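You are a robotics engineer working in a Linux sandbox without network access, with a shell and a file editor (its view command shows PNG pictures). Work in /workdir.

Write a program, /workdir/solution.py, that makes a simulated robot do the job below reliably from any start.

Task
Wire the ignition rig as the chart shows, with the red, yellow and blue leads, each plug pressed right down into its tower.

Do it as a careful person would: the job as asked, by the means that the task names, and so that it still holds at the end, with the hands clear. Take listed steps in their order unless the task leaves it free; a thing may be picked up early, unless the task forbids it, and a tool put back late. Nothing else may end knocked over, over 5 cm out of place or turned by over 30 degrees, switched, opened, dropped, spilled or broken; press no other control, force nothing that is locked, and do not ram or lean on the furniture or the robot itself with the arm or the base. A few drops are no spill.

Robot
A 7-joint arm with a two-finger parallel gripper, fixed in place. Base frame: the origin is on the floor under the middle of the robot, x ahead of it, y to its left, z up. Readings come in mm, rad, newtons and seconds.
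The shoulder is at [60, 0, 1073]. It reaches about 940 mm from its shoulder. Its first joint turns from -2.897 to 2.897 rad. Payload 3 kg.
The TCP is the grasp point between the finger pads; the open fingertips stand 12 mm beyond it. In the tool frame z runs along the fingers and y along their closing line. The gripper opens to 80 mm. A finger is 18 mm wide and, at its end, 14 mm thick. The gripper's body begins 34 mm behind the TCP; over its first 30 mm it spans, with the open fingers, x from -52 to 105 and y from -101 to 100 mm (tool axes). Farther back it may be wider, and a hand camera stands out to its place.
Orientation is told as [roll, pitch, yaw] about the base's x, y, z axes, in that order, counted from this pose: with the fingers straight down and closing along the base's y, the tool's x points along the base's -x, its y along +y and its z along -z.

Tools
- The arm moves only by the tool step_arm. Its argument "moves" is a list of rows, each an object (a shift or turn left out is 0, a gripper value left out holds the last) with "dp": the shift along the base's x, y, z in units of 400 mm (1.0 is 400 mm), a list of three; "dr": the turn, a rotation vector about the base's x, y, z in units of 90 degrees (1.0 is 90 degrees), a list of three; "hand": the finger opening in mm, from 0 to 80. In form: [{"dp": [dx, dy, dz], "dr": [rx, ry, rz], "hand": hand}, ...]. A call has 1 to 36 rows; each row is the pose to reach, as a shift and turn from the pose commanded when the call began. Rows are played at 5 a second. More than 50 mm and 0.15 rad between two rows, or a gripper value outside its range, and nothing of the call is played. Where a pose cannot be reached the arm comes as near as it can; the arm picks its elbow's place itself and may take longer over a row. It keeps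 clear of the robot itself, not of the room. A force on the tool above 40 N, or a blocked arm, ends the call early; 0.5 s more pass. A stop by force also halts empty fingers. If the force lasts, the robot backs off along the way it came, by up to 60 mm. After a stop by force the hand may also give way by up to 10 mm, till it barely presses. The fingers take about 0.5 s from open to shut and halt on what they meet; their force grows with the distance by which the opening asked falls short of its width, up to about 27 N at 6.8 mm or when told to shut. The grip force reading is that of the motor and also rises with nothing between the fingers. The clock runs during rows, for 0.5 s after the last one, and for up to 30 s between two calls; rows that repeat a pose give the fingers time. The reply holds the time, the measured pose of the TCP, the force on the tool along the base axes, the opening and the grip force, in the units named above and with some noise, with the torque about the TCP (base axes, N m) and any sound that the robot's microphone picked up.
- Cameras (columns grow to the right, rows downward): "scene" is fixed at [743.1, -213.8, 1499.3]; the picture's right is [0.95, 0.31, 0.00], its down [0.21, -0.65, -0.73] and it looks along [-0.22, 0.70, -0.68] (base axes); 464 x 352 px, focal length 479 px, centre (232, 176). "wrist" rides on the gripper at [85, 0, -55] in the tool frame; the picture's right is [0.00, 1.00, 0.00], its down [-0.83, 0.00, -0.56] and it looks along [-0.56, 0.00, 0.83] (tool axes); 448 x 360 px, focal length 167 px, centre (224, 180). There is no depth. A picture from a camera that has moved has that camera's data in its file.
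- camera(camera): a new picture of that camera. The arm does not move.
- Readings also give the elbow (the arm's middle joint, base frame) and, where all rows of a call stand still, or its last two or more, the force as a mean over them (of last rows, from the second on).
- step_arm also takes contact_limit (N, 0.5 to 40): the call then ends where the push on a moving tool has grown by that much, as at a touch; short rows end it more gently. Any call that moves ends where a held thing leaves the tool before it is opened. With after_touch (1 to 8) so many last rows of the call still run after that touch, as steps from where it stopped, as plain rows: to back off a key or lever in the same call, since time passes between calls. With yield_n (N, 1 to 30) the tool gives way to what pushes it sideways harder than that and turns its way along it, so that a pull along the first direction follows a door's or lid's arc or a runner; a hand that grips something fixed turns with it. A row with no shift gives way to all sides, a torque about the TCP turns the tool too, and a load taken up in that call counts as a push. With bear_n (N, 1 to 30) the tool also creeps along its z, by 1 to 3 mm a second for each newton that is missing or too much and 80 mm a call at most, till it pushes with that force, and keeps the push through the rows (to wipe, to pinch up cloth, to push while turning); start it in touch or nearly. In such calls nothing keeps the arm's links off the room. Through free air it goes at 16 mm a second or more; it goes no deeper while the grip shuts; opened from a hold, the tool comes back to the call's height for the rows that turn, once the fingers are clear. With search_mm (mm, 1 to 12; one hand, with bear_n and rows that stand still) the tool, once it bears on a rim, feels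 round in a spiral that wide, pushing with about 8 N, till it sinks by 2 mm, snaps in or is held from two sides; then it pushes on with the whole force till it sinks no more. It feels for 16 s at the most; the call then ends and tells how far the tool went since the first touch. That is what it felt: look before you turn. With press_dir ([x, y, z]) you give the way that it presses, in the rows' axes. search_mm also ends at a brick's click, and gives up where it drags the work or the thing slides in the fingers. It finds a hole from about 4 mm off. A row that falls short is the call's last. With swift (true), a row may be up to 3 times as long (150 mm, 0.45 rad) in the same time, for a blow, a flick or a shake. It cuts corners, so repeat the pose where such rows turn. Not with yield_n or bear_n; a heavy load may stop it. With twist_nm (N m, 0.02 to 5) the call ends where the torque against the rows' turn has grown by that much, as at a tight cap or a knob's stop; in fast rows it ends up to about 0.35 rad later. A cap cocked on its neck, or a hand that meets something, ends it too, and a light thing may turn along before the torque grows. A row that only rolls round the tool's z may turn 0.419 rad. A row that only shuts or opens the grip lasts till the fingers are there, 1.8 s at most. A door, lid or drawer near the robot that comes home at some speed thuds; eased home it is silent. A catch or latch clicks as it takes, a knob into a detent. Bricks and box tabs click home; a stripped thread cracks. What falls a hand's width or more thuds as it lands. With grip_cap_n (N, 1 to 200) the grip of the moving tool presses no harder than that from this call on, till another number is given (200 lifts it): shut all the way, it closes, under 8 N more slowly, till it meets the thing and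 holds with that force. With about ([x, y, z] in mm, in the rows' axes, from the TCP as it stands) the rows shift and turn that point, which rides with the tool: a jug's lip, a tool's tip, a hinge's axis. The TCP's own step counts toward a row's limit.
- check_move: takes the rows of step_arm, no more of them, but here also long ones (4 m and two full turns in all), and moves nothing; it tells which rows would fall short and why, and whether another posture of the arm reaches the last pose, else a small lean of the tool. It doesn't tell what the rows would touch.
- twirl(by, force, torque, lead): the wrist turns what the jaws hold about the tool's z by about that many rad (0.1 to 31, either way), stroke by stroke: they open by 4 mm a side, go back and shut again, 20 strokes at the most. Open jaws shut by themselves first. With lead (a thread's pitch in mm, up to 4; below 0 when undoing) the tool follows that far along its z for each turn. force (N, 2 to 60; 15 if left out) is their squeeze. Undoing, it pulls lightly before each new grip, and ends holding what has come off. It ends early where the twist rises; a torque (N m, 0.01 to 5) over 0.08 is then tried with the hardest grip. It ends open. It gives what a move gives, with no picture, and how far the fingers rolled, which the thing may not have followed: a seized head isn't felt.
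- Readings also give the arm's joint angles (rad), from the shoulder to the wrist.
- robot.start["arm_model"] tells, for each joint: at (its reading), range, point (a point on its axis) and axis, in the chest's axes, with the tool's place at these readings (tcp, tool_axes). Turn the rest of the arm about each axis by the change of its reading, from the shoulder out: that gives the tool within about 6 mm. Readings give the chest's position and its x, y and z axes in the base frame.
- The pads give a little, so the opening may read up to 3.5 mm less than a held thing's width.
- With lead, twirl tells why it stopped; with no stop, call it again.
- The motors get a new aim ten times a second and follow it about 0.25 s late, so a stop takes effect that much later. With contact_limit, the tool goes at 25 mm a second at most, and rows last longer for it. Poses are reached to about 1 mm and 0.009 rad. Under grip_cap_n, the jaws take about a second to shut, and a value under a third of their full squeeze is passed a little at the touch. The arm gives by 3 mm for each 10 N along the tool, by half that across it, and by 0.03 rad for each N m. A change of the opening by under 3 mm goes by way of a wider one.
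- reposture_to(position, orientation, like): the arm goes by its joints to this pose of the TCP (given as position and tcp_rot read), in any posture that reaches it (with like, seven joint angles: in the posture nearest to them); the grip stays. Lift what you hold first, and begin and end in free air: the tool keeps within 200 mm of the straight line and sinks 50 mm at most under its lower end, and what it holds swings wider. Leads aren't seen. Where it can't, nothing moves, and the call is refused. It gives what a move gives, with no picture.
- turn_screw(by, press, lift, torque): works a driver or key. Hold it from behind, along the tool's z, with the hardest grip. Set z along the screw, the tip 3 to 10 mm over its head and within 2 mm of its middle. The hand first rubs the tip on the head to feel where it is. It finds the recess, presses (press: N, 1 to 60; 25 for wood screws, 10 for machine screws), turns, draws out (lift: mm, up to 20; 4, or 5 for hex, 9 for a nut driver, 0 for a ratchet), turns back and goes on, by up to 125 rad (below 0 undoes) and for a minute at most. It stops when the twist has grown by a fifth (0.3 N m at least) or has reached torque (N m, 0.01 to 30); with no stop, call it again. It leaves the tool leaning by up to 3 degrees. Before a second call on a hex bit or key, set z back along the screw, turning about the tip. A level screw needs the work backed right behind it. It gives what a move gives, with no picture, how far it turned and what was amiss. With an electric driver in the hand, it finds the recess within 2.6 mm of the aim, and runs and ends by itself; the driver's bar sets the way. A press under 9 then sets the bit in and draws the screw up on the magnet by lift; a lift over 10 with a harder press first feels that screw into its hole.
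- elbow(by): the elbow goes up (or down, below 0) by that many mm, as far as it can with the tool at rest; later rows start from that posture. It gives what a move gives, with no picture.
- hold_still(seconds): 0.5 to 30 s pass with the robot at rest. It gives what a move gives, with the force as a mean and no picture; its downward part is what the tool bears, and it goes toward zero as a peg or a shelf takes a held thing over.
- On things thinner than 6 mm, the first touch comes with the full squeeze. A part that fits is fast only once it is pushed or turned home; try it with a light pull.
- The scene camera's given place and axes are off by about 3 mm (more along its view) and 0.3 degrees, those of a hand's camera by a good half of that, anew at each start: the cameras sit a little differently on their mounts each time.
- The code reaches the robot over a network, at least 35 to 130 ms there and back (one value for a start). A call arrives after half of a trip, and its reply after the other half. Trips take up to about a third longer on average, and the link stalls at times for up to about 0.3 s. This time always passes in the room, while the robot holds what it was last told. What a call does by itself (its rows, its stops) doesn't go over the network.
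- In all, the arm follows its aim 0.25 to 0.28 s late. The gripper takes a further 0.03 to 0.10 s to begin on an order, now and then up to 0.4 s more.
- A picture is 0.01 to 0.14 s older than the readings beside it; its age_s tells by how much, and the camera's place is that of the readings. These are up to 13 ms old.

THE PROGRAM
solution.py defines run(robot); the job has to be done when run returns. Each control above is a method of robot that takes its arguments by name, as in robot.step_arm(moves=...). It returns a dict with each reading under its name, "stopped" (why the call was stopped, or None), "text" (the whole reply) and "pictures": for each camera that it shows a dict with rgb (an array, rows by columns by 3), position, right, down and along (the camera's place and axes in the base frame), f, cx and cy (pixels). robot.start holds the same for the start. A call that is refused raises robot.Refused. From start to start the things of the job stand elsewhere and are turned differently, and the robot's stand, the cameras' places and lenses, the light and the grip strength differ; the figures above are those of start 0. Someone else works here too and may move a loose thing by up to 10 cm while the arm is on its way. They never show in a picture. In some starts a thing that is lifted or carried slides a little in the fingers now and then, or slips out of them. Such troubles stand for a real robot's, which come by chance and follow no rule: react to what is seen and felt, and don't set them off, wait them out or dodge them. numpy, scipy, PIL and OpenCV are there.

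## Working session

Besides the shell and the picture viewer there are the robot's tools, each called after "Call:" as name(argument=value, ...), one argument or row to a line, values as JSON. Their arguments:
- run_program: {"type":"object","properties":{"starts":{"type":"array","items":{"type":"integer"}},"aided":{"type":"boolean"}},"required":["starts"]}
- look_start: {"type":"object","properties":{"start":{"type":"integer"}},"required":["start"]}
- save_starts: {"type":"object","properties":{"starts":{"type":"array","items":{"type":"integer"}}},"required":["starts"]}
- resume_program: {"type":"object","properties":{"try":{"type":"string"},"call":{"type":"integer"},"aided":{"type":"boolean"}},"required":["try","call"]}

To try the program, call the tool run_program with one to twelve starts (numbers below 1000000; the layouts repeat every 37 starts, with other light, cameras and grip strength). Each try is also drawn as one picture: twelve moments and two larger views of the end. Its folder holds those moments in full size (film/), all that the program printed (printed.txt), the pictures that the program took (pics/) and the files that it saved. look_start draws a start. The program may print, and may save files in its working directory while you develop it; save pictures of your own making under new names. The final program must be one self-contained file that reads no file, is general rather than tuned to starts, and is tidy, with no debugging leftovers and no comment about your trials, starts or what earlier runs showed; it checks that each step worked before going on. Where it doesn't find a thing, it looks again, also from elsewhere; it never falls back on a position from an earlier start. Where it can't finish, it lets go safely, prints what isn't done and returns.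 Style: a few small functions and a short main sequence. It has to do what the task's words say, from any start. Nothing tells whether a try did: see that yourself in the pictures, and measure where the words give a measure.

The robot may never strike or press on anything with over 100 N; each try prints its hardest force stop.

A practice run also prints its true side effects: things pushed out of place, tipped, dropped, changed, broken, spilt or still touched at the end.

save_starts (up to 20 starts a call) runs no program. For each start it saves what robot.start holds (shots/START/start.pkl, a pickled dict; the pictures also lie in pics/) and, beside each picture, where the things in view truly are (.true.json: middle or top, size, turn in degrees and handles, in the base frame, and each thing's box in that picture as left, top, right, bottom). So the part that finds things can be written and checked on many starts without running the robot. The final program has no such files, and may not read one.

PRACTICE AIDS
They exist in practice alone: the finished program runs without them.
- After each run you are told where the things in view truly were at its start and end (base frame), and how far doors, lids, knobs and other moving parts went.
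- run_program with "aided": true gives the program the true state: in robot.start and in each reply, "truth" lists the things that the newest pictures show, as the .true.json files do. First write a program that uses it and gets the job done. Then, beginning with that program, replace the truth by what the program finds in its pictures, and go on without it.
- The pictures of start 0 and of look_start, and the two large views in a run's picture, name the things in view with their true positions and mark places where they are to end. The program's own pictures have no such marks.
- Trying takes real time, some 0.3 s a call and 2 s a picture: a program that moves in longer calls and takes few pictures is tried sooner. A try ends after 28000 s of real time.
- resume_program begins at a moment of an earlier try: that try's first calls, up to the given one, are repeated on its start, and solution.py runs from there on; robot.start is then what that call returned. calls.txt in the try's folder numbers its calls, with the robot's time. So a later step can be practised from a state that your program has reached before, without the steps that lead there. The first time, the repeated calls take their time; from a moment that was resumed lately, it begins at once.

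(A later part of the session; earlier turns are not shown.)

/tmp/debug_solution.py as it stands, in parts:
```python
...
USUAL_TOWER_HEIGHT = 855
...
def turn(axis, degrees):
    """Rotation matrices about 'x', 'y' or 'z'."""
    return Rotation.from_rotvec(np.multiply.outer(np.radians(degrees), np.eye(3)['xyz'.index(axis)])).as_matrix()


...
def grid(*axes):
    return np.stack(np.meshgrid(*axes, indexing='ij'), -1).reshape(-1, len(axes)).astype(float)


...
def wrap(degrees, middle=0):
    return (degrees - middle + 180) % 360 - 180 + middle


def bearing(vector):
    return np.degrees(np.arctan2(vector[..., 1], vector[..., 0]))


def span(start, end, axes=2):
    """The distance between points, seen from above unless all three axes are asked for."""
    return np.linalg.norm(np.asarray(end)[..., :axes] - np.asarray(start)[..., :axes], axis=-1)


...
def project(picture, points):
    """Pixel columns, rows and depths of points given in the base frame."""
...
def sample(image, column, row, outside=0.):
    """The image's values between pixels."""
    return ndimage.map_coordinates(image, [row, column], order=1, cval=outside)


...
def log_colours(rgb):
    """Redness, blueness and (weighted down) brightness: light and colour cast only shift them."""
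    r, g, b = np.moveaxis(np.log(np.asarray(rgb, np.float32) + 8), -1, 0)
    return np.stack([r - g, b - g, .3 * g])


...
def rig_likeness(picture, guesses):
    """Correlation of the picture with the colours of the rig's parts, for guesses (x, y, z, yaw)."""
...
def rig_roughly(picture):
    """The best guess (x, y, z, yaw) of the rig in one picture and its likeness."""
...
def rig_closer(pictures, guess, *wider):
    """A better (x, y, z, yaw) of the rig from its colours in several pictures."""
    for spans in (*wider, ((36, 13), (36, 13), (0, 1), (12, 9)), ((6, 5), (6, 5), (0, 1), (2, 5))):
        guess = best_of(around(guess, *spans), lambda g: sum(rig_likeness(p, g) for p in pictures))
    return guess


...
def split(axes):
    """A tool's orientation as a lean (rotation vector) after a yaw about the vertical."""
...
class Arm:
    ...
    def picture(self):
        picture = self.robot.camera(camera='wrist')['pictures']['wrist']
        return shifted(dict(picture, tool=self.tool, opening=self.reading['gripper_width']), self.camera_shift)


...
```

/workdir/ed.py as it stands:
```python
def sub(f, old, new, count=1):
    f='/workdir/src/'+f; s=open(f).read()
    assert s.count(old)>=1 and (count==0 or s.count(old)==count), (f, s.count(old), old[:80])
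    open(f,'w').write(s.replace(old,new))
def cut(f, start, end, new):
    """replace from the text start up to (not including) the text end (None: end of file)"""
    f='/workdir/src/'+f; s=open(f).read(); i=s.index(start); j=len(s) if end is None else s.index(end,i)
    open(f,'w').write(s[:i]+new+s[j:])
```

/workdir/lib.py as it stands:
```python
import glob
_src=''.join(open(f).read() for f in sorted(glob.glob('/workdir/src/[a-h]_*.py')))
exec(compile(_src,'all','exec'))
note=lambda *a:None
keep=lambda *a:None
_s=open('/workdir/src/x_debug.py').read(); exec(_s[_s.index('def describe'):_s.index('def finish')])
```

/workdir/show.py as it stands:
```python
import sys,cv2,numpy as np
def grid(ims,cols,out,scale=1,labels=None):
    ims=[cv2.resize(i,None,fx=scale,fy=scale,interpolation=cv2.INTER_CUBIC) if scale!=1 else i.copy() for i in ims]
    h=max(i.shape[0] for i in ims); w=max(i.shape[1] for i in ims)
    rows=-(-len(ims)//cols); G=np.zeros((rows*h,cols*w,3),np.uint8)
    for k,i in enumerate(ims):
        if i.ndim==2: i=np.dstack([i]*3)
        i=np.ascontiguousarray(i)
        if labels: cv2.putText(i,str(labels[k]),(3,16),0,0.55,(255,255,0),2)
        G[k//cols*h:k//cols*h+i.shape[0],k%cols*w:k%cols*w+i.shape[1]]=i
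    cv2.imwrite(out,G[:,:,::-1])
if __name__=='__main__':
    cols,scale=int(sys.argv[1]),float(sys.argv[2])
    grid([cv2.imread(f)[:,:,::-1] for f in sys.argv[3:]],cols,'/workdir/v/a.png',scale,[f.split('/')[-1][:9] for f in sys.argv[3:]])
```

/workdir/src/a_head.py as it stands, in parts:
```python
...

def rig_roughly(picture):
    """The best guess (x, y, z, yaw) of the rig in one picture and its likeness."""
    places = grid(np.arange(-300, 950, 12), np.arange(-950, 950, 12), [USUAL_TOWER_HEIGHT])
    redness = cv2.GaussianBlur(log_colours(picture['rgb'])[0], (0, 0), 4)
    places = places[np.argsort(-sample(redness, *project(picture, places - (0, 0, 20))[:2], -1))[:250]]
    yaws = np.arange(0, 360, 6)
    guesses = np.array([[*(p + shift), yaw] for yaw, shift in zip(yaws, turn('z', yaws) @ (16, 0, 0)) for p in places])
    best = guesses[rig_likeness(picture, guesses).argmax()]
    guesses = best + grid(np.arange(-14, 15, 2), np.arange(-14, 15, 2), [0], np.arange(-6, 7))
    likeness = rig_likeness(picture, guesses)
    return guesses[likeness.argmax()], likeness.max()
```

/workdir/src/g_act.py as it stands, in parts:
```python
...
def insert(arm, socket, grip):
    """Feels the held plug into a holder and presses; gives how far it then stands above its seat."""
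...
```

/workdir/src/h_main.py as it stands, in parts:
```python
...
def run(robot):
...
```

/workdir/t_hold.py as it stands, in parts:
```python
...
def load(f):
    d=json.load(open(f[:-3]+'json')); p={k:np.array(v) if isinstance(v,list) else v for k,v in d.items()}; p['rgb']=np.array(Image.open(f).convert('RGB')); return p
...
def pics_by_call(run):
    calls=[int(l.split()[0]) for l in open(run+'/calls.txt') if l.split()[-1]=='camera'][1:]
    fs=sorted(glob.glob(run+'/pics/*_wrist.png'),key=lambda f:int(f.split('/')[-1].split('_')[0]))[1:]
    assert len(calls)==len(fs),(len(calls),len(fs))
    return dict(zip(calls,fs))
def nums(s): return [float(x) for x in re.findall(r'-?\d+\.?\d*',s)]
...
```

Call:
run_program(
  starts=[113,114,115,117,118,121,123,124,125,129,133,134],
)

```text
start 113: the program ran to its end; ended at 1414 s after 613 calls; force stops 0; side effects: none; picture: runs/018_start113/film.png
truly, at the start (base frame, mm): red lead middle [283.0, 605.0, 770.0]; red plug middle [374.0, 619.0, 778.0], turned 131.0 degrees; red plug middle [361.0, 576.0, 782.0], turned -139.0 degrees; yellow lead middle [378.0, 275.0, 761.0]; yellow plug middle [298.0, 398.0, 771.0], turned -131.0 degrees; yellow plug middle [452.0, 196.0, 771.0], turned -59.0 degrees; blue lead middle [613.0, 309.0, 826.0]; blue plug middle [578.0, 236.0, 778.0], turned -165.0 degrees; blue plug middle [708.0, 288.0, 778.0], turned 72.0 degrees
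truly, at the end (base frame, mm): red lead middle [486.0, 454.0, 845.0]; red plug middle [429.0, 495.0, 864.0], turned -7.0 degrees; red plug middle [490.0, 426.0, 864.0], turned 45.0 degrees; yellow lead middle [491.0, 360.0, 822.0]; yellow plug middle [466.0, 442.0, 864.0], turned -112.0 degrees; yellow plug middle [549.0, 347.0, 866.0], turned -139.0 degrees; blue lead middle [569.0, 377.0, 935.0]; blue plug middle [512.0, 400.0, 864.0], turned 5.0 degrees; blue plug middle [582.0, 322.0, 864.0], turned 42.0 degrees; ignition rig middle [498.0, 411.0, 804.0], turned -49.0 degrees; ignition board middle [442.0, 361.0, 756.0], turned -49.0 degrees
Trying again: the plug did not go in.
seated 6 clock 1413.6 calls 613 real 1685

start 114: the program ran to its end; ended at 2639 s after 1181 calls; force stops 0; side effects: none; picture: runs/018_start114/film.png
truly, at the start (base frame, mm): red lead middle [360.0, 597.0, 768.0]; red plug middle [418.0, 663.0, 778.0], turned 76.0 degrees; red plug middle [413.0, 486.0, 778.0], turned -148.0 degrees; yellow lead middle [459.0, 328.0, 769.0]; yellow plug middle [395.0, 429.0, 778.0], turned -125.0 degrees; yellow plug middle [573.0, 239.0, 776.0], turned 90.0 degrees; blue lead middle [784.0, 167.0, 776.0]; blue plug middle [794.0, 322.0, 766.0], turned -74.0 degrees; blue plug middle [825.0, 135.0, 761.0], turned -101.0 degrees; ignition board middle [532.0, 344.0, 756.0], turned -45.0 degrees; ignition rig middle [585.0, 397.0, 804.0], turned -45.0 degrees
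truly, at the end (base frame, mm): red lead middle [577.0, 489.0, 821.0]; red plug middle [509.0, 477.0, 864.0], turned 20.0 degrees; red plug middle [577.0, 412.0, 864.0], turned 51.0 degrees; yellow lead middle [560.0, 326.0, 852.0]; yellow plug middle [549.0, 427.0, 864.0], turned -129.0 degrees; yellow plug middle [639.0, 338.0, 865.0], turned -166.0 degrees; blue lead middle [623.0, 301.0, 855.0]; blue plug middle [596.0, 382.0, 864.0], turned -82.0 degrees; blue plug middle [673.0, 307.0, 864.0], turned -76.0 degrees; ignition rig middle [585.0, 397.0, 804.0], turned -45.0 degrees; ignition board middle [533.0, 344.0, 756.0], turned -45.0 degrees
Trying again: the lead caught on something or slipped out.
Trying again: the fingers met something beside the lead.
Trying again: the fingers met something beside the lead.
Trying again: the fingers met something beside the lead.
seated 6 clock 2639.4 calls 1181 real 3430

start 115: the program ran to its end; ended at 1517 s after 660 calls; force stops 0; side effects: none; picture: runs/018_start115/film.png
truly, at the start (base frame, mm): red lead middle [309.0, 554.0, 770.0]; red plug middle [321.0, 661.0, 782.0], turned -136.0 degrees; yellow lead middle [526.0, 384.0, 786.0]; yellow plug middle [382.0, 439.0, 778.0], turned -5.0 degrees; yellow plug middle [578.0, 294.0, 778.0], turned 31.0 degrees; blue lead middle [737.0, 367.0, 776.0]; blue plug middle [735.0, 424.0, 753.0], turned -26.0 degrees; blue plug middle [782.0, 345.0, 765.0], turned 92.0 degrees
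truly, at the end (base frame, mm): red lead middle [490.0, 481.0, 851.0]; red plug middle [534.0, 458.0, 864.0], turned 40.0 degrees; red plug middle [463.0, 519.0, 864.0], turned 16.0 degrees; yellow lead middle [546.0, 420.0, 860.0]; yellow plug middle [508.0, 471.0, 864.0], turned -79.0 degrees; yellow plug middle [601.0, 390.0, 864.0], turned -160.0 degrees; blue lead middle [615.0, 365.0, 853.0]; blue plug middle [633.0, 368.0, 864.0], turned 119.0 degrees; blue plug middle [558.0, 434.0, 864.0], turned -15.0 degrees; ignition rig middle [543.0, 445.0, 804.0], turned -41.0 degrees; ignition board middle [493.0, 388.0, 756.0], turned -41.0 degrees
seated 6 clock 1516.7 calls 660 real 1697

start 117: the program ran to its end; ended at 6582 s after 3007 calls; force stops 2, the hardest at 40 N; side effects: none; picture: runs/018_start117/film.png
truly, at the start (base frame, mm): red lead middle [549.0, -284.0, 767.0]; red plug middle [645.0, -248.0, 763.0], turned -83.0 degrees; red plug middle [561.0, -376.0, 782.0], turned 134.0 degrees; yellow lead middle [397.0, -353.0, 777.0]; yellow plug middle [431.0, -299.0, 761.0], turned 72.0 degrees; yellow plug middle [339.0, -497.0, 769.0], turned 64.0 degrees; blue lead middle [196.0, -667.0, 769.0]; blue plug middle [285.0, -708.0, 778.0], turned -170.0 degrees; blue plug middle [243.0, -740.0, 778.0], turned 114.0 degrees; ignition rig middle [405.0, -524.0, 804.0], turned -135.0 degrees; ignition board middle [352.0, -471.0, 756.0], turned -135.0 degrees
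truly, at the end (base frame, mm): red lead middle [483.0, -472.0, 829.0]; red plug middle [421.0, -515.0, 864.0], turned -23.0 degrees; red plug middle [485.0, -449.0, 864.0], turned -75.0 degrees; yellow lead middle [340.0, -547.0, 855.0]; yellow plug middle [345.0, -579.0, 864.0], turned 133.0 degrees; yellow plug middle [434.0, -489.0, 864.0], turned 164.0 degrees; blue lead middle [422.0, -633.0, 841.0]; blue plug middle [323.0, -614.0, 865.0], turned -44.0 degrees; blue plug middle [395.0, -539.0, 864.0], turned -91.0 degrees; ignition rig middle [406.0, -524.0, 804.0], turned -135.0 degrees; ignition board middle [352.0, -471.0, 756.0], turned -135.0 degrees
Trying again: the plug did not come with the fingers.
Trying again: the plug did not come with the fingers.
Trying again: the plug did not go in.
Trying again: the arm fell short of the lead.
Trying again: the plug did not go in.
Trying again: the plug did not go in.
Trying again: the plug did not go in.
seated 6 clock 6582.1 calls 3007 real 6229

start 118: the program ran to its end; ended at 1791 s after 779 calls; force stops 0; side effects: none; picture: runs/018_start118/film.png
truly, at the start (base frame, mm): red lead middle [622.0, 471.0, 766.0]; red plug middle [596.0, 575.0, 759.0], turned -107.0 degrees; red plug middle [684.0, 492.0, 763.0], turned 21.0 degrees; yellow lead middle [528.0, 219.0, 758.0]; yellow plug middle [546.0, 350.0, 767.0], turned 101.0 degrees; yellow plug middle [541.0, 74.0, 768.0], turned -145.0 degrees; blue lead middle [774.0, -30.0, 752.0]; blue plug middle [735.0, 69.0, 760.0], turned 62.0 degrees; blue plug middle [735.0, -127.0, 760.0], turned -73.0 degrees; ignition board middle [572.0, 201.0, 756.0], turned -90.0 degrees; ignition rig middle [647.0, 201.0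, 804.0], turned -90.0 degrees
truly, at the end (base frame, mm): red lead middle [681.0, 250.0, 828.0]; red plug middle [650.0, 312.0, 864.0], turned -30.0 degrees; red plug middle [651.0, 219.0, 864.0], turned 18.0 degrees; yellow lead middle [613.0, 205.0, 830.0]; yellow plug middle [645.0, 253.0, 864.0], turned 121.0 degrees; yellow plug middle [643.0, 121.0, 864.0], turned 163.0 degrees; blue lead middle [657.0, 76.0, 853.0]; blue plug middle [652.0, 80.0, 864.0], turned 5.0 degrees; blue plug middle [650.0, 183.0, 864.0], turned -54.0 degrees; ignition rig middle [647.0, 202.0, 804.0], turned -90.0 degrees; ignition board middle [572.0, 201.0, 756.0], turned -90.0 degrees
seated 6 clock 1791.3 calls 779 real 2203

start 121: the program ran to its end; ended at 2525 s after 1137 calls; force stops 0; side effects: none; picture: runs/018_start121/film.png
truly, at the start (base frame, mm): red lead middle [449.0, 689.0, 762.0]; red plug middle [438.0, 757.0, 760.0], turned -50.0 degrees; red plug middle [512.0, 688.0, 761.0], turned 68.0 degrees; yellow lead middle [490.0, 368.0, 758.0]; yellow plug middle [402.0, 452.0, 766.0], turned 133.0 degrees; yellow plug middle [571.0, 269.0, 776.0], turned -29.0 degrees; blue lead middle [767.0, 299.0, 764.0]; blue plug middle [808.0, 389.0, 765.0], turned -89.0 degrees; blue plug middle [846.0, 346.0, 761.0], turned -159.0 degrees
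truly, at the end (base frame, mm): red lead middle [542.0, 521.0, 824.0]; red plug middle [593.0, 465.0, 864.0], turned 96.0 degrees; red plug middle [529.0, 529.0, 864.0], turned 14.0 degrees; yellow lead middle [600.0, 391.0, 865.0]; yellow plug middle [664.0, 395.0, 864.0], turned 59.0 degrees; yellow plug middle [573.0, 479.0, 865.0], turned -47.0 degrees; blue lead middle [624.0, 314.0, 840.0]; blue plug middle [615.0, 433.0, 864.0], turned -81.0 degrees; blue plug middle [687.0, 359.0, 864.0], turned -134.0 degrees; ignition rig middle [604.0, 449.0, 804.0], turned -45.0 degrees; ignition board middle [552.0, 396.0, 756.0], turned -45.0 degrees
Trying again: the fingers met something beside the lead.
seated 6 clock 2525.1 calls 1137 real 3238

start 123: the program ran to its end; ended at 1721 s after 810 calls; force stops 0; side effects: none; picture: runs/018_start123/film.png
truly, at the start (base frame, mm): red lead middle [389.0, 566.0, 767.0]; red plug middle [385.0, 645.0, 778.0], turned -154.0 degrees; red plug middle [528.0, 593.0, 759.0], turned 178.0 degrees; yellow lead middle [490.0, 338.0, 768.0]; yellow plug middle [424.0, 437.0, 778.0], turned -167.0 degrees; yellow plug middle [587.0, 292.0, 778.0], turned -73.0 degrees; blue lead middle [812.0, 212.0, 772.0]; blue plug middle [841.0, 264.0, 769.0], turned -122.0 degrees; blue plug middle [866.0, 231.0, 761.0], turned 78.0 degrees
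truly, at the end (base frame, mm): red lead middle [634.0, 483.0, 837.0]; red plug middle [601.0, 397.0, 864.0], turned 52.0 degrees; red plug middle [533.0, 460.0, 864.0], turned 13.0 degrees; yellow lead middle [594.0, 348.0, 824.0]; yellow plug middle [575.0, 411.0, 865.0], turned -106.0 degrees; yellow plug middle [667.0, 323.0, 865.0], turned -137.0 degrees; blue lead middle [649.0, 364.0, 872.0]; blue plug middle [617.0, 372.0, 864.0], turned -174.0 degrees; blue plug middle [694.0, 298.0, 864.0], turned -172.0 degrees; ignition rig middle [610.0, 382.0, 804.0], turned -43.0 degrees; ignition board middle [558.0, 328.0, 756.0], turned -43.0 degrees
Trying again: the lead caught on something or slipped out.
Trying again: the fingers met something beside the lead.
seated 6 clock 1721.3 calls 810 real 1924

start 124: the program ran to its end; ended at 1092 s after 488 calls; force stops 0; side effects: none; picture: runs/018_start124/film.png
truly, at the start (base frame, mm): red lead middle [226.0, 637.0, 771.0]; red plug middle [206.0, 694.0, 778.0], turned -167.0 degrees; red plug middle [338.0, 621.0, 778.0], turned 82.0 degrees; yellow lead middle [435.0, 371.0, 771.0]; yellow plug middle [359.0, 484.0, 782.0], turned -133.0 degrees; yellow plug middle [515.0, 316.0, 778.0], turned -47.0 degrees; blue lead middle [599.0, 310.0, 778.0]; blue plug middle [609.0, 388.0, 768.0], turned -132.0 degrees; blue plug middle [713.0, 354.0, 763.0], turned -170.0 degrees; ignition board middle [425.0, 445.0, 756.0], turned -45.0 degrees; ignition rig middle [478.0, 498.0, 804.0], turned -45.0 degrees
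truly, at the end (base frame, mm): red lead middle [477.0, 599.0, 822.0]; red plug middle [469.0, 513.0, 864.0], turned 47.0 degrees; red plug middle [402.0, 579.0, 864.0], turned 24.0 degrees; yellow lead middle [482.0, 445.0, 825.0]; yellow plug middle [444.0, 528.0, 864.0], turned -90.0 degrees; yellow plug middle [532.0, 439.0, 864.0], turned -152.0 degrees; blue lead middle [584.0, 484.0, 839.0]; blue plug middle [565.0, 417.0, 864.0], turned 84.0 degrees; blue plug middle [493.0, 487.0, 864.0], turned -18.0 degrees; ignition rig middle [478.0, 498.0, 804.0], turned -45.0 degrees; ignition board middle [425.0, 445.0, 756.0], turned -45.0 degrees
seated 6 clock 1091.5 calls 488 real 1318

start 125: the program crashed; ended at 114 s after 55 calls; force stops 0; side effects: none; picture: runs/018_start125/film.png
truly, at the start (base frame, mm): red lead middle [339.0, 668.0, 773.0]; red plug middle [384.0, 744.0, 753.0], turned -129.0 degrees; red plug middle [431.0, 666.0, 770.0], turned 140.0 degrees; yellow lead middle [420.0, 346.0, 772.0]; yellow plug middle [398.0, 463.0, 782.0], turned -135.0 degrees; yellow plug middle [545.0, 270.0, 778.0], turned 162.0 degrees; blue lead middle [738.0, 270.0, 770.0]; blue plug middle [673.0, 328.0, 782.0], turned -135.0 degrees; blue plug middle [755.0, 347.0, 778.0], turned 1.0 degrees
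truly, at the end (base frame, mm): red lead middle [339.0, 668.0, 773.0]; red plug middle [384.0, 744.0, 753.0], turned -129.0 degrees; yellow lead middle [420.0, 346.0, 772.0]; yellow plug middle [398.0, 463.0, 782.0], turned -135.0 degrees; yellow plug middle [545.0, 270.0, 778.0], turned 162.0 degrees; blue lead middle [738.0, 270.0, 770.0]; blue plug middle [673.0, 328.0, 782.0], turned -135.0 degrees; blue plug middle [755.0, 347.0, 778.0], turned 1.0 degrees
Not done: the chart could not be read.
Traceback (most recent call last):
  File "solution.py", line 1572, in run
    finish(world)  #DBG
           ^^^^^
UnboundLocalError: cannot access local variable 'world' where it is not associated with a value

start 129: the program ran to its end; ended at 2350 s after 1016 calls; force stops 0; side effects: none; picture: runs/018_start129/film.png
truly, at the start (base frame, mm): red lead middle [253.0, 552.0, 771.0]; red plug middle [362.0, 652.0, 778.0], turned -152.0 degrees; red plug middle [321.0, 481.0, 778.0], turned -152.0 degrees; yellow lead middle [438.0, 267.0, 774.0]; yellow plug middle [370.0, 406.0, 771.0], turned -44.0 degrees; yellow plug middle [482.0, 210.0, 763.0], turned -66.0 degrees; blue lead middle [641.0, 203.0, 766.0]; blue plug middle [660.0, 290.0, 774.0], turned -40.0 degrees; blue plug middle [715.0, 140.0, 773.0], turned 110.0 degrees; ignition board middle [452.0, 355.0, 756.0], turned -45.0 degrees; ignition rig middle [505.0, 408.0, 804.0], turned -45.0 degrees
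truly, at the end (base frame, mm): red lead middle [470.0, 448.0, 834.0]; red plug middle [430.0, 488.0, 864.0], turned 9.0 degrees; red plug middle [496.0, 424.0, 864.0], turned 60.0 degrees; yellow lead middle [567.0, 439.0, 855.0]; yellow plug middle [476.0, 445.0, 864.0], turned 31.0 degrees; yellow plug middle [562.0, 355.0, 864.0], turned 112.0 degrees; blue lead middle [566.0, 321.0, 862.0]; blue plug middle [596.0, 324.0, 864.0], turned 14.0 degrees; blue plug middle [519.0, 399.0, 864.0], turned -4.0 degrees; ignition rig middle [505.0, 409.0, 804.0], turned -45.0 degrees; ignition board middle [452.0, 355.0, 756.0], turned -45.0 degrees
Trying again: the fingers met something beside the lead.
seated 6 clock 2349.8 calls 1016 real 3136

start 133: the program ran to its end; ended at 1597 s after 706 calls; force stops 0; side effects: none; picture: runs/018_start133/film.png
truly, at the start (base frame, mm): red lead middle [261.0, 716.0, 764.0]; red plug middle [268.0, 776.0, 775.0], turned 112.0 degrees; red plug middle [364.0, 709.0, 778.0], turned -91.0 degrees; yellow lead middle [456.0, 437.0, 763.0]; yellow plug middle [326.0, 491.0, 769.0], turned 81.0 degrees; yellow plug middle [558.0, 388.0, 765.0], turned -14.0 degrees; blue lead middle [673.0, 361.0, 775.0]; blue plug middle [687.0, 437.0, 777.0], turned 15.0 degrees; blue plug middle [722.0, 244.0, 778.0], turned 115.0 degrees; ignition rig middle [522.0, 528.0, 804.0], turned -45.0 degrees; ignition board middle [469.0, 475.0, 756.0], turned -45.0 degrees
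truly, at the end (base frame, mm): red lead middle [451.0, 627.0, 865.0]; red plug middle [445.0, 612.0, 864.0], turned 65.0 degrees; red plug middle [513.0, 543.0, 864.0], turned 59.0 degrees; yellow lead middle [508.0, 496.0, 872.0]; yellow plug middle [484.0, 560.0, 864.0], turned -165.0 degrees; yellow plug middle [576.0, 472.0, 864.0], turned 171.0 degrees; blue lead middle [565.0, 483.0, 853.0]; blue plug middle [610.0, 447.0, 864.0], turned 76.0 degrees; blue plug middle [538.0, 519.0, 864.0], turned 15.0 degrees; ignition rig middle [522.0, 529.0, 804.0], turned -45.0 degrees; ignition board middle [469.0, 475.0, 756.0], turned -45.0 degrees
Trying again: the plug did not go in.
seated 6 clock 1596.8 calls 706 real 2050

start 134: the program ran to its end; ended at 4355 s after 1919 calls; force stops 0; side effects: none; picture: runs/018_start134/film.png
truly, at the start (base frame, mm): red lead middle [249.0, 764.0, 770.0]; red plug middle [335.0, 810.0, 778.0], turned 132.0 degrees; red plug middle [326.0, 736.0, 782.0], turned -135.0 degrees; yellow lead middle [389.0, 575.0, 781.0]; yellow plug middle [329.0, 692.0, 777.0], turned 49.0 degrees; yellow plug middle [460.0, 461.0, 782.0], turned -135.0 degrees; blue lead middle [724.0, 472.0, 784.0]; blue plug middle [673.0, 561.0, 759.0], turned -8.0 degrees; blue plug middle [715.0, 474.0, 766.0], turned -12.0 degrees
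truly, at the end (base frame, mm): red lead middle [426.0, 616.0, 849.0]; red plug middle [465.0, 596.0, 864.0], turned 59.0 degrees; red plug middle [399.0, 658.0, 864.0], turned -17.0 degrees; yellow lead middle [539.0, 608.0, 851.0]; yellow plug middle [534.0, 526.0, 864.0], turned 66.0 degrees; yellow plug middle [441.0, 618.0, 864.0], turned 97.0 degrees; blue lead middle [568.0, 510.0, 865.0]; blue plug middle [489.0, 570.0, 864.0], turned 1.0 degrees; blue plug middle [565.0, 496.0, 864.0], turned 25.0 degrees; ignition rig middle [474.0, 580.0, 804.0], turned -45.0 degrees; ignition board middle [421.0, 527.0, 756.0], turned -45.0 degrees
Trying again: the fingers met something beside the lead.
Trying again: the plug did not come with the fingers.
Trying again: the plug did not go in.
Trying again: the plug did not come with the fingers.
Trying again: the fingers met something beside the lead.
Trying again: the plug did not come with the fingers.
Trying again: the plug did not come with the fingers.
Trying again: the plug is not where it was seen.
Trying again: the fingers met something beside the lead.
Trying again: the fingers met something beside the lead.
Trying again: the plug is not where it was seen.
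Trying again: the plug is not where it was seen.
seated 6 clock 4355.0 calls 1919 real 4870
```

```bash
cd /workdir; cat runs/018_start125/log.txt | cut -c1-200; ls runs/018_start125/pics | grep png; python3 - <<'EOF'
from dbg import *
from PIL import Image
fs=sorted(glob.glob('runs/018_start125/pics/*.png'))
ims=[cv2.resize(np.array(Image.open(f).convert('RGB')),(448,360)) for f in fs]
G([ims[i] for i in (2,3,4,5,9,10,11,12,13) if i<len(ims)],3,'v/a.png')
EOF
```

```text
1 sighting [738.         719.85640646 855.          59.        ] 0.71
16 rig [721.1 692.7 853.3  62. ] [ 2.4  1.1 -0. ] 0.09
18 joints [ 0.9  0.6 -0.3  1.2  0.2  1.4 -0.6]
19 sighting [494.10968279 502.7060897  855.         137.        ] 0.59
37 rig [494.5 498.8 854.  135. ] [ 1.7 -0.4  0.2] 0.5
37 chart [[0.0, 0.0, 0.0, 0.0, 0.0, 0.0], [0.0, 0.0, 0.0, 0.0, 0.0, 0.0], [0.0, 0.0, 0.0, 0.0, 0.0, 0.0]]
43 chart [[0.0, 0.0, 0.0, 0.0, 0.0, 0.0], [0.0, 0.0, 0.0, 0.0, 0.0, 0.0], [0.0, 0.0, 0.0, 0.0, 0.0, 0.0]]
49 chart [[0.0, 0.0, 0.0, 0.0, 0.0, 0.0], [0.10000000149011612, 0.0, 0.0, 0.0, 0.0, 0.0], [0.0, 0.0, 0.0, 0.0, 0.0, 0.0]]
55 chart [[0.0, 0.0, 0.0, 0.0, 0.0, 0.0], [0.10000000149011612, 0.30000001192092896, 0.0, 0.0, 0.0, 0.0], [0.0, 0.0, 0.0, 0.0, 0.0, 0.0]]
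000_scene.png
000_wrist.png
001_scene.png
005_wrist.png
008_wrist.png
012_wrist.png
015_wrist.png
019_wrist.png
024_wrist.png
027_wrist.png
031_wrist.png
034_wrist.png
038_wrist.png
042_wrist.png
046_wrist.png
050_wrist.png
054_wrist.png
057_wrist.png
061_wrist.png
065_wrist.png
068_wrist.png
```

View /workdir/v/a.png

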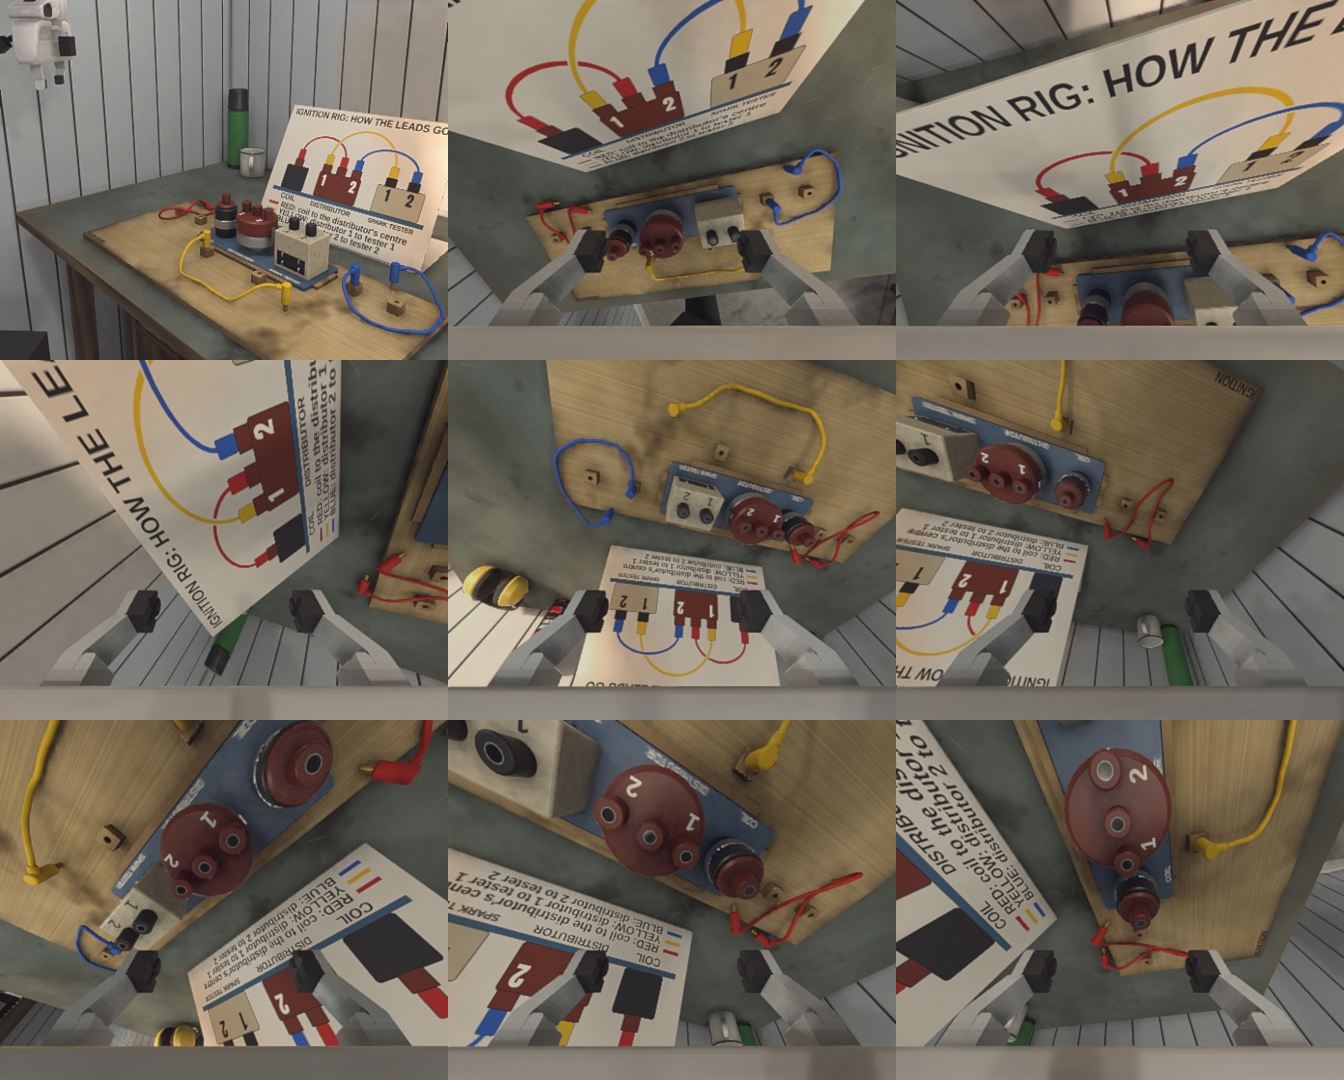

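Call:
save_starts(
  starts=[125,200,201,202,203,204,205,206,207,208,209,210,211,212,213,214,215,216,217,218],
)

```text
shots/125: start.pkl, pics/000_scene.true.json, pics/000_wrist.true.json
shots/200: start.pkl, pics/000_scene.true.json, pics/000_wrist.true.json
shots/201: start.pkl, pics/000_scene.true.json, pics/000_wrist.true.json
shots/202: start.pkl, pics/000_scene.true.json, pics/000_wrist.true.json
shots/203: start.pkl, pics/000_scene.true.json, pics/000_wrist.true.json
shots/204: start.pkl, pics/000_scene.true.json, pics/000_wrist.true.json
shots/205: start.pkl, pics/000_scene.true.json, pics/000_wrist.true.json
shots/206: start.pkl, pics/000_scene.true.json, pics/000_wrist.true.json
shots/207: start.pkl, pics/000_scene.true.json, pics/000_wrist.true.json
shots/208: start.pkl, pics/000_scene.true.json, pics/000_wrist.true.json
shots/209: start.pkl, pics/000_scene.true.json, pics/000_wrist.true.json
shots/210: start.pkl, pics/000_scene.true.json, pics/000_wrist.true.json
shots/211: start.pkl, pics/000_scene.true.json, pics/000_wrist.true.json
shots/212: start.pkl, pics/000_scene.true.json, pics/000_wrist.true.json
shots/213: start.pkl, pics/000_scene.true.json, pics/000_wrist.true.json
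shots/214: start.pkl, pics/000_scene.true.json, pics/000_wrist.true.json
shots/215: start.pkl, pics/000_scene.true.json, pics/000_wrist.true.json
shots/216: start.pkl, pics/000_scene.true.json, pics/000_wrist.true.json
shots/217: start.pkl, pics/000_scene.true.json, pics/000_wrist.true.json
shots/218: start.pkl, pics/000_scene.true.json, pics/000_wrist.true.json
```

Call:
save_starts(
  starts=[219,220,221,222,223,224,225,226,227,228,229,230,231,232,233,234,235,236,237,238],
)

```text
shots/219: start.pkl, pics/000_scene.true.json, pics/000_wrist.true.json
shots/220: start.pkl, pics/000_scene.true.json, pics/000_wrist.true.json
shots/221: start.pkl, pics/000_scene.true.json, pics/000_wrist.true.json
shots/222: start.pkl, pics/000_scene.true.json, pics/000_wrist.true.json
shots/223: start.pkl, pics/000_scene.true.json, pics/000_wrist.true.json
shots/224: start.pkl, pics/000_scene.true.json, pics/000_wrist.true.json
shots/225: start.pkl, pics/000_scene.true.json, pics/000_wrist.true.json
shots/226: start.pkl, pics/000_scene.true.json, pics/000_wrist.true.json
shots/227: start.pkl, pics/000_scene.true.json, pics/000_wrist.true.json
shots/228: start.pkl, pics/000_scene.true.json, pics/000_wrist.true.json
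shots/229: start.pkl, pics/000_scene.true.json, pics/000_wrist.true.json
shots/230: start.pkl, pics/000_scene.true.json, pics/000_wrist.true.json
shots/231: start.pkl, pics/000_scene.true.json, pics/000_wrist.true.json
shots/232: start.pkl, pics/000_scene.true.json, pics/000_wrist.true.json
shots/233: start.pkl, pics/000_scene.true.json, pics/000_wrist.true.json
shots/234: start.pkl, pics/000_scene.true.json, pics/000_wrist.true.json
shots/235: start.pkl, pics/000_scene.true.json, pics/000_wrist.true.json
shots/236: start.pkl, pics/000_scene.true.json, pics/000_wrist.true.json
shots/237: start.pkl, pics/000_scene.true.json, pics/000_wrist.true.json
shots/238: start.pkl, pics/000_scene.true.json, pics/000_wrist.true.json
```

Call:
save_starts(
  starts=[239,240,241,242,243,244,245,246,247,248,249,250,251,252,253,254,255,256,257,258],
)

```text
shots/239: start.pkl, pics/000_scene.true.json, pics/000_wrist.true.json
shots/240: start.pkl, pics/000_scene.true.json, pics/000_wrist.true.json
shots/241: start.pkl, pics/000_scene.true.json, pics/000_wrist.true.json
shots/242: start.pkl, pics/000_scene.true.json, pics/000_wrist.true.json
shots/243: start.pkl, pics/000_scene.true.json, pics/000_wrist.true.json
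shots/244: start.pkl, pics/000_scene.true.json, pics/000_wrist.true.json
shots/245: start.pkl, pics/000_scene.true.json, pics/000_wrist.true.json
shots/246: start.pkl, pics/000_scene.true.json, pics/000_wrist.true.json
shots/247: start.pkl, pics/000_scene.true.json, pics/000_wrist.true.json
shots/248: start.pkl, pics/000_scene.true.json, pics/000_wrist.true.json
shots/249: start.pkl, pics/000_scene.true.json, pics/000_wrist.true.json
shots/250: start.pkl, pics/000_scene.true.json, pics/000_wrist.true.json
shots/251: start.pkl, pics/000_scene.true.json, pics/000_wrist.true.json
shots/252: start.pkl, pics/000_scene.true.json, pics/000_wrist.true.json
shots/253: start.pkl, pics/000_scene.true.json, pics/000_wrist.true.json
shots/254: start.pkl, pics/000_scene.true.json, pics/000_wrist.true.json
shots/255: start.pkl, pics/000_scene.true.json, pics/000_wrist.true.json
shots/256: start.pkl, pics/000_scene.true.json, pics/000_wrist.true.json
shots/257: start.pkl, pics/000_scene.true.json, pics/000_wrist.true.json
shots/258: start.pkl, pics/000_scene.true.json, pics/000_wrist.true.json
```

Call:
save_starts(
  starts=[259,260,261,262,263,264,265,266,267,268,269,270,271,272,273,274,275,276,277,278],
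)

```text
shots/259: start.pkl, pics/000_scene.true.json, pics/000_wrist.true.json
shots/260: start.pkl, pics/000_scene.true.json, pics/000_wrist.true.json
shots/261: start.pkl, pics/000_scene.true.json, pics/000_wrist.true.json
shots/262: start.pkl, pics/000_scene.true.json, pics/000_wrist.true.json
shots/263: start.pkl, pics/000_scene.true.json, pics/000_wrist.true.json
shots/264: start.pkl, pics/000_scene.true.json, pics/000_wrist.true.json
shots/265: start.pkl, pics/000_scene.true.json, pics/000_wrist.true.json
shots/266: start.pkl, pics/000_scene.true.json, pics/000_wrist.true.json
shots/267: start.pkl, pics/000_scene.true.json, pics/000_wrist.true.json
shots/268: start.pkl, pics/000_scene.true.json, pics/000_wrist.true.json
shots/269: start.pkl, pics/000_scene.true.json, pics/000_wrist.true.json
shots/270: start.pkl, pics/000_scene.true.json, pics/000_wrist.true.json
shots/271: start.pkl, pics/000_scene.true.json, pics/000_wrist.true.json
shots/272: start.pkl, pics/000_scene.true.json, pics/000_wrist.true.json
shots/273: start.pkl, pics/000_scene.true.json, pics/000_wrist.true.json
shots/274: start.pkl, pics/000_scene.true.json, pics/000_wrist.true.json
shots/275: start.pkl, pics/000_scene.true.json, pics/000_wrist.true.json
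shots/276: start.pkl, pics/000_scene.true.json, pics/000_wrist.true.json
shots/277: start.pkl, pics/000_scene.true.json, pics/000_wrist.true.json
shots/278: start.pkl, pics/000_scene.true.json, pics/000_wrist.true.json
```

```bash
cd /workdir; ls shots | wc -l; ls shots/125 shots/125/pics; cat shots/125/pics/*scene*.true.json | head -c 1200; echo; cat t_rig.py | head -30; python3 -c "
import pickle; r=pickle.load(open('rigs.pkl','rb')); print(type(r), len(r)); print(list(r.items())[:2] if isinstance(r,dict) else r[:2])" | cut -c1-400
```

```text
117
shots/125:
pics
start.pkl

shots/125/pics:
000_scene.json
000_scene.png
000_scene.true.json
000_wrist.json
000_wrist.png
000_wrist.true.json
{"time_s": 0.0, "things": [{"name": "red lead", "centre": [339.0, 668.0, 773.0], "corners": [[426.0, 684.0, 775.0], [369.0, 749.0, 765.0], [272.0, 632.0, 770.0], [290.0, 616.0, 795.0]], "top_z": 796.0, "box": [164, 195, 222, 215]}, {"name": "red plug", "centre": [384.0, 744.0, 753.0], "size": [25.0, 16.0, 48.0], "yaw": -129.0, "tilt": 74, "foot_top_z": [733.0, 774.0], "box": [209, 196, 221, 207]}, {"name": "red plug", "centre": [431.0, 666.0, 770.0], "size": [25.0, 16.0, 48.0], "yaw": 140.0, "tilt": 49, "foot_top_z": [743.0, 796.0]}, {"name": "yellow lead", "centre": [420.0, 346.0, 772.0], "corners": [[534.0, 274.0, 794.0], [390.0, 455.0, 798.0], [355.0, 403.0, 767.0], [534.0, 274.0, 794.0]], "top_z": 798.0, "box": [185, 230, 286, 295]}, {"name": "yellow plug", "centre": [398.0, 463.0, 782.0], "size": [25.0, 16.0, 48.0], "yaw": -135.0, "tilt": 0, "foot_top_z": [758.0, 806.0], "box": [207, 225, 218, 243]}, {"name": "yellow plug", "centre": [545.0, 270.0, 778.0], "size": [25.0, 16.0, 48.0], "yaw": 162.0, "tilt": 1, "foot_top_z": [754.0, 802.0], "box": [286, 276, 302, 305]}, {"name": "blue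 lead", "centre": [738.0, 270.0, 770.0], "corners": [[799.0, 252.0, 758.0], [794.0, 345.0, 787.0]
exec(open('src/a_head.py').read())
import pickle,json,time
for s in range(37):
    st=pickle.load(open(f'shots/{s}/start.pkl','rb'))
    d=json.load(open(f'shots/{s}/pics/000_scene.true.json'))['things']+json.load(open(f'shots/{s}/pics/000_wrist.true.json'))['things']
    tr=[np.r_[np.array(t['centre'])+turn('z',t['yaw'])@(0,75,99),t['yaw']] for t in d if t['name']=='ignition board']
    t=time.time(); g,l=rig_roughly(st['pictures']['scene']); g[3]=wrap(g[3])
    print(s,g.round(),round(l,2),(g-tr[0]).round() if tr else '',round(time.time()-t,1))
<class 'dict'> 12
[('runs/008_start0/log.pkl', (array([610.05170343, 449.66336123, 851.60161951, 313.65766252]), array([ 0.98833317, -0.30298259,  0.12148005]), array([-108.,  144.,    5.]))), ('runs/008_start10/log.pkl', (array([604.88260147, 450.28140499, 855.64926859, 314.99338335]), array([ 0.34894984,  0.4838593 , -0.18770559]), array([-12., 180.,  10.])))]
```

```bash
cd /workdir; cat > t_rough.py <<'EOF'
from dbg import *
import json,os,sys,time
from multiprocessing import Pool
S=sorted(int(s) for s in os.listdir('shots'))
def truth_table():
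    T={}
    for s in S:
        d=sum((json.load(open(f'shots/{s}/pics/000_{c}.true.json'))['things'] for c in ('scene','wrist')),[])
        for t in d:
            if t['name']=='ignition board': T[s%37]=np.r_[np.array(t['centre'])+turn('z',t['yaw'])@(0,75,99),t['yaw']]
    for f in sorted(glob.glob('runs/01[4-8]_*/log.txt')):
        s=int(f.split('start')[1].split('/')[0]); L=[l for l in open(f) if l.split()[1]=='rig']
        if L and s!=125 and s%37 not in T:
            import re; T[s%37]=np.array([float(x) for x in re.findall(r'-?\d+\.?\d*',L[-1])][1:5])
    return T
T=truth_table()
def one(s):
    st=pickle.load(open(f'shots/{s}/start.pkl','rb')); p=st['pictures']['scene']
    g,l=rig_roughly(p); t=T.get(s%37)
    if t is None: return s,g,l,None,None
    G_=t+grid(np.arange(-10,11,2),np.arange(-10,11,2),[0],np.arange(-4,5,2)); G_[:,2]=855
    e=g-t; e[3]=wrap(e[3])
    return s,g,l,e,rig_likeness(p,G_).max()
if __name__=='__main__':
    print('missing',[k for k in range(37) if k not in T]); 
    print('facing',np.sort([round(wrap(t[3]+90-bearing(t[:2]))) for t in T.values()]), 'z',np.round([min(t[2] for t in T.values()),max(t[2] for t in T.values())]),'range',np.round([min(np.hypot(*t[:2]) for t in T.values()),max(np.hypot(*t[:2]) for t in T.values())]))
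    R=Pool(2).map(one,S)
    for s,g,l,e,lt in R:
        if e is None or abs(e[:2]).max()>20 or abs(e[3])>8 or l<.65: print(s,s%37,g.round(),round(l,2),None if e is None else (e.round(),round(lt,2)))
    print('found likeness',np.percentile([r[2] for r in R],(0,5,50,95)),'true',np.percentile([r[4] for r in R if r[4]],(0,5,50,95)))
EOF
time python3 t_rough.py
```

```text
missing []
facing [-30 -17  -8  -6  -3  -3  -3  -2  -1  -1  -1   0   1   2   2   3   4   4   5   5   5   6   7   8   8   9  10  10  11  11  13  13  14  15  16  20  23] z [855. 855.] range [592. 773.]
15 15 [480. 417. 855. 323.] 0.78 (array([ 15., -20.,   0.,   5.]), np.float32(0.77))
32 32 [588. 276. 855. 266.] 0.83 (array([ -1., -40.,   0.,  -2.]), np.float32(0.75))
33 33 [575. 474. 855. 313.] 0.83 (array([ 21., -18.,   0.,  -2.]), np.float32(0.8))
125 14 [738. 720. 855.  59.] 0.71 (array([220., 244.,   0., 104.]), np.float32(0.71))
207 22 [545. 512. 855. 314.] 0.75 (array([ 23., -16.,   0.,  -1.]), np.float32(0.66))
244 22 [544. 515. 855. 313.] 0.78 (array([ 22., -13.,   0.,  -2.]), np.float32(0.75))
258 36 [744. -48. 855. 263.] 0.8 (array([  3., -29.,   0.,  -5.]), np.float32(0.8))
275 16 [552. 355. 855. 322.] 0.84 (array([ 15., -22.,   0.,   3.]), np.float32(0.8))
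found likeness [0.71 0.76 0.84 0.89] true [0.66 0.73 0.84 0.89]
real	0m20.611s
user	0m35.475s
sys	0m1.756s
```

```bash
cd /workdir; cat > t_rough2.py <<'EOF'
from t_rough import *
def cands(picture,N=400):
    places = grid(np.arange(-300, 950, 12), np.arange(-950, 950, 12), [USUAL_TOWER_HEIGHT])
    redness = cv2.GaussianBlur(log_colours(picture['rgb'])[0], (0, 0), 4)
    places = places[np.argsort(-sample(redness, *project(picture, places - (0, 0, 20))[:2], -1))[:N]]
    yaws = (bearing(places)[:, None] - 90 + np.arange(-60, 61, 6)).ravel()
    guesses = np.c_[np.repeat(places, 21, 0) + turn('z', yaws) @ (16, 0, 0), yaws]
    lk = rig_likeness(picture, guesses); out=[]
    for _ in range(3):
        best=guesses[lk.argmax()]; lk[span(guesses,best)<70]=-1
        g = best + grid(np.arange(-14, 15, 2), np.arange(-14, 15, 2), [0], np.arange(-6, 7)); l=rig_likeness(picture,g)
        out.append((g[l.argmax()],l.max()))
    return out
def two(s):
    p=pickle.load(open(f'shots/{s}/start.pkl','rb'))['pictures']['scene']; t=T[s%37]
    C=cands(p); good=[(l,g) for g,l in C if span(g,t)<55]; bad=[(l,g) for g,l in C if span(g,t)>=55]
    lg,g=max(good,key=lambda x:x[0]) if good else (0,t*np.nan); lb,b=max(bad,key=lambda x:x[0])
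    return s,lg,lb,span(g,t),wrap(g[3]-t[3]),span(b,t)
if __name__=='__main__':
    R=np.array(Pool(2).map(two,S)); print(R[np.argsort(R[:,1]-R[:,2])[:10]]); print(np.percentile(abs(R[:,1:]),(0,5,50,95,100),axis=0))
EOF
time python3 t_rough2.py; grep -h -e sighting -e ' rig ' runs/01[78]_*/log.txt | awk '{print $2,$NF}' | sort | uniq -c | tr '\n' ';'
```

```text
[[254.     0.71   0.66   5.25   2.71 251.07]
 [ 35.     0.8    0.71  17.73   2.83 216.12]
 [205.     0.68   0.58  27.55  17.17 430.06]
 [125.     0.71   0.61   9.06  -0.11 212.57]
 [221.     0.83   0.72  13.98   1.85  66.68]
 [241.     0.78   0.66  16.94   0.7  100.54]
 [220.     0.79   0.68  10.44   3.66 235.13]
 [258.     0.8    0.68  10.     1.92  71.34]
 [ 29.     0.79   0.67   4.82  -0.61 234.68]
 [232.     0.8    0.66   6.74  -1.6  213.61]]
[[  0.68   0.34   0.3    0.02  55.24]
 [  0.75   0.51   2.56   0.16  61.11]
 [  0.84   0.58   8.88   1.6  239.88]
 [  0.89   0.67  23.52   4.   317.86]
 [  0.92   0.72  40.4   17.17 430.06]]
      1 rig 0.09;      1 rig 0.5;      2 rig 0.56;      1 rig 0.6;      1 rig 0.63;      1 rig 0.65;      1 rig 0.66;      1 rig 0.68;      3 rig 0.69;      4 rig 0.7;      1 rig 0.71;      2 rig 0.72;      5 rig 0.73;      1 rig 0.74;      1 sighting 0.59;      2 sighting 0.71;      2 sighting 0.76;      1 sighting 0.78;      2 sighting 0.81;      3 sighting 0.83;      2 sighting 0.84;      3 sighting 0.85;      3 sighting 0.86;      3 sighting 0.87;      2 sighting 0.88;      1 sighting 0.89;
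real	0m20.406s
user	0m37.897s
sys	0m0.359s
```

```bash
cd /workdir; cat > /tmp/e8.py <<'EOF'
import sys; sys.path.insert(0,'/workdir')
from ed import *
cut('a_head.py','def rig_roughly',None,'''def rig_roughly(picture):
    """The best guess (x, y, z, yaw) in one picture of a rig whose front is turned to the robot, and its likeness."""
    places = grid(np.arange(-300, 950, 12), np.arange(-950, 950, 12), [USUAL_TOWER_HEIGHT])
    redness = cv2.GaussianBlur(log_colours(picture['rgb'])[0], (0, 0), 4)
    places = places[np.argsort(-sample(redness, *project(picture, places - (0, 0, 20))[:2], -1))[:600]]
    turns = np.arange(-66, 67, 6)
    yaws = np.add.outer(bearing(places) - 90, turns).ravel()
    guesses = np.c_[np.repeat(places, len(turns), 0) + turn('z', yaws) @ (16, 0, 0), yaws]
    best = guesses[rig_likeness(picture, guesses).argmax()]
    guesses = best + grid(np.arange(-14, 15, 2), np.arange(-14, 15, 2), [0], np.arange(-6, 7))
    likeness = rig_likeness(picture, guesses)
    return guesses[likeness.argmax()], likeness.max()
''')
EOF
python3 /tmp/e8.py; python3 t_rough.py; cat > t_far.py <<'EOF'
from t_hold import *
from t_rough import T
WIDE=((108, 25), (108, 25), (0, 1), (30, 13))
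def three(run):
    s=int(run.split('start')[1]); fs=sorted(glob.glob(run+'/pics/*_wrist.png'))[1:3]; far=[load(f) for f in fs]; sc=load(run+'/pics/000_scene.png')
    first=np.array(nums([l for l in open(run+'/log.txt') if 'sighting' in l][0])[1:5])
    g=rig_closer([sc]+far,first,WIDE); e=g-T[s%37]; e[3]=wrap(e[3])
    lk=[rig_likeness(p,g[None])[0] for p in [sc]+far]
    # a false start on the chart, with the search kept there
    f=T[s%37].copy(); f[:3]+=turn('z',f[3])@(0,240,0); f=rig_closer([sc]+far,f,WIDE)
    return [s,*e[[0,1,3]],*lk,np.mean(lk[1:]),span(f,g),np.mean([rig_likeness(p,f[None])[0] for p in far])]
if __name__=='__main__':
    from multiprocessing import Pool
    R=np.array(Pool(2).map(three,sorted(glob.glob('runs/01[5678]_*')))); print(R[np.argsort(R[:,7])[:6]]); R=R[R[:,0]!=125]; print(np.percentile(abs(R[:,1:]),(0,5,50,95,100),axis=0))
EOF
python3 t_far.py
```

```text
missing []
facing [-30 -17  -8  -6  -3  -3  -3  -2  -1  -1  -1   0   1   2   2   3   4   4   5   5   5   6   7   8   8   9  10  10  11  11  13  13  14  15  16  20  23] z [855. 855.] range [592. 773.]
32 32 [587. 276. 855. -94.] 0.83 (array([ -2., -40.,   0.,  -2.]), np.float32(0.75))
205 20 [447. 465. 855. -29.] 0.68 (array([ 9., 26.,  0., 17.]), np.float32(0.79))
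207 22 [549. 511. 855. -47.] 0.76 (array([ 27., -17.,   0.,  -2.]), np.float32(0.66))
244 22 [543. 515. 855. -47.] 0.78 (array([ 21., -13.,   0.,  -2.]), np.float32(0.75))
267 8 [525. 454. 855. -46.] 0.79 (array([ -1., -21.,   0.,  -2.]), np.float32(0.78))
275 16 [551. 354. 855. -38.] 0.84 (array([ 13., -23.,   0.,   3.]), np.float32(0.8))
found likeness [0.68 0.75 0.84 0.89] true [0.66 0.73 0.84 0.89]multiprocessing.pool.RemoteTraceback: 
"""
Traceback (most recent call last):
  File "/workdir/t_far.py", line 6, in three
    first=np.array(nums([l for l in open(run+'/log.txt') if 'sighting' in l][0])[1:5])
                        ~~~~~~~~~~~~~~~~~~~~~~~~~~~~~~~~~~~~~~~~~~~~~~~~~~~~^^^
IndexError: list index out of range
"""

The above exception was the direct cause of the following exception:

Traceback (most recent call last):
  File "/workdir/t_far.py", line 14, in <module>
    R=np.array(Pool(2).map(three,sorted(glob.glob('runs/01[5678]_*')))); print(R[np.argsort(R[:,7])[:6]]); R=R[R[:,0]!=125]; print(np.percentile(abs(R[:,1:]),(0,5,50,95,100),axis=0))
               ~~~~~~~~~~~^^^^^^^^^^^^^^^^^^^^^^^^^^^^^^^^^^^^^^^^^^^^
IndexError: list index out of range
```

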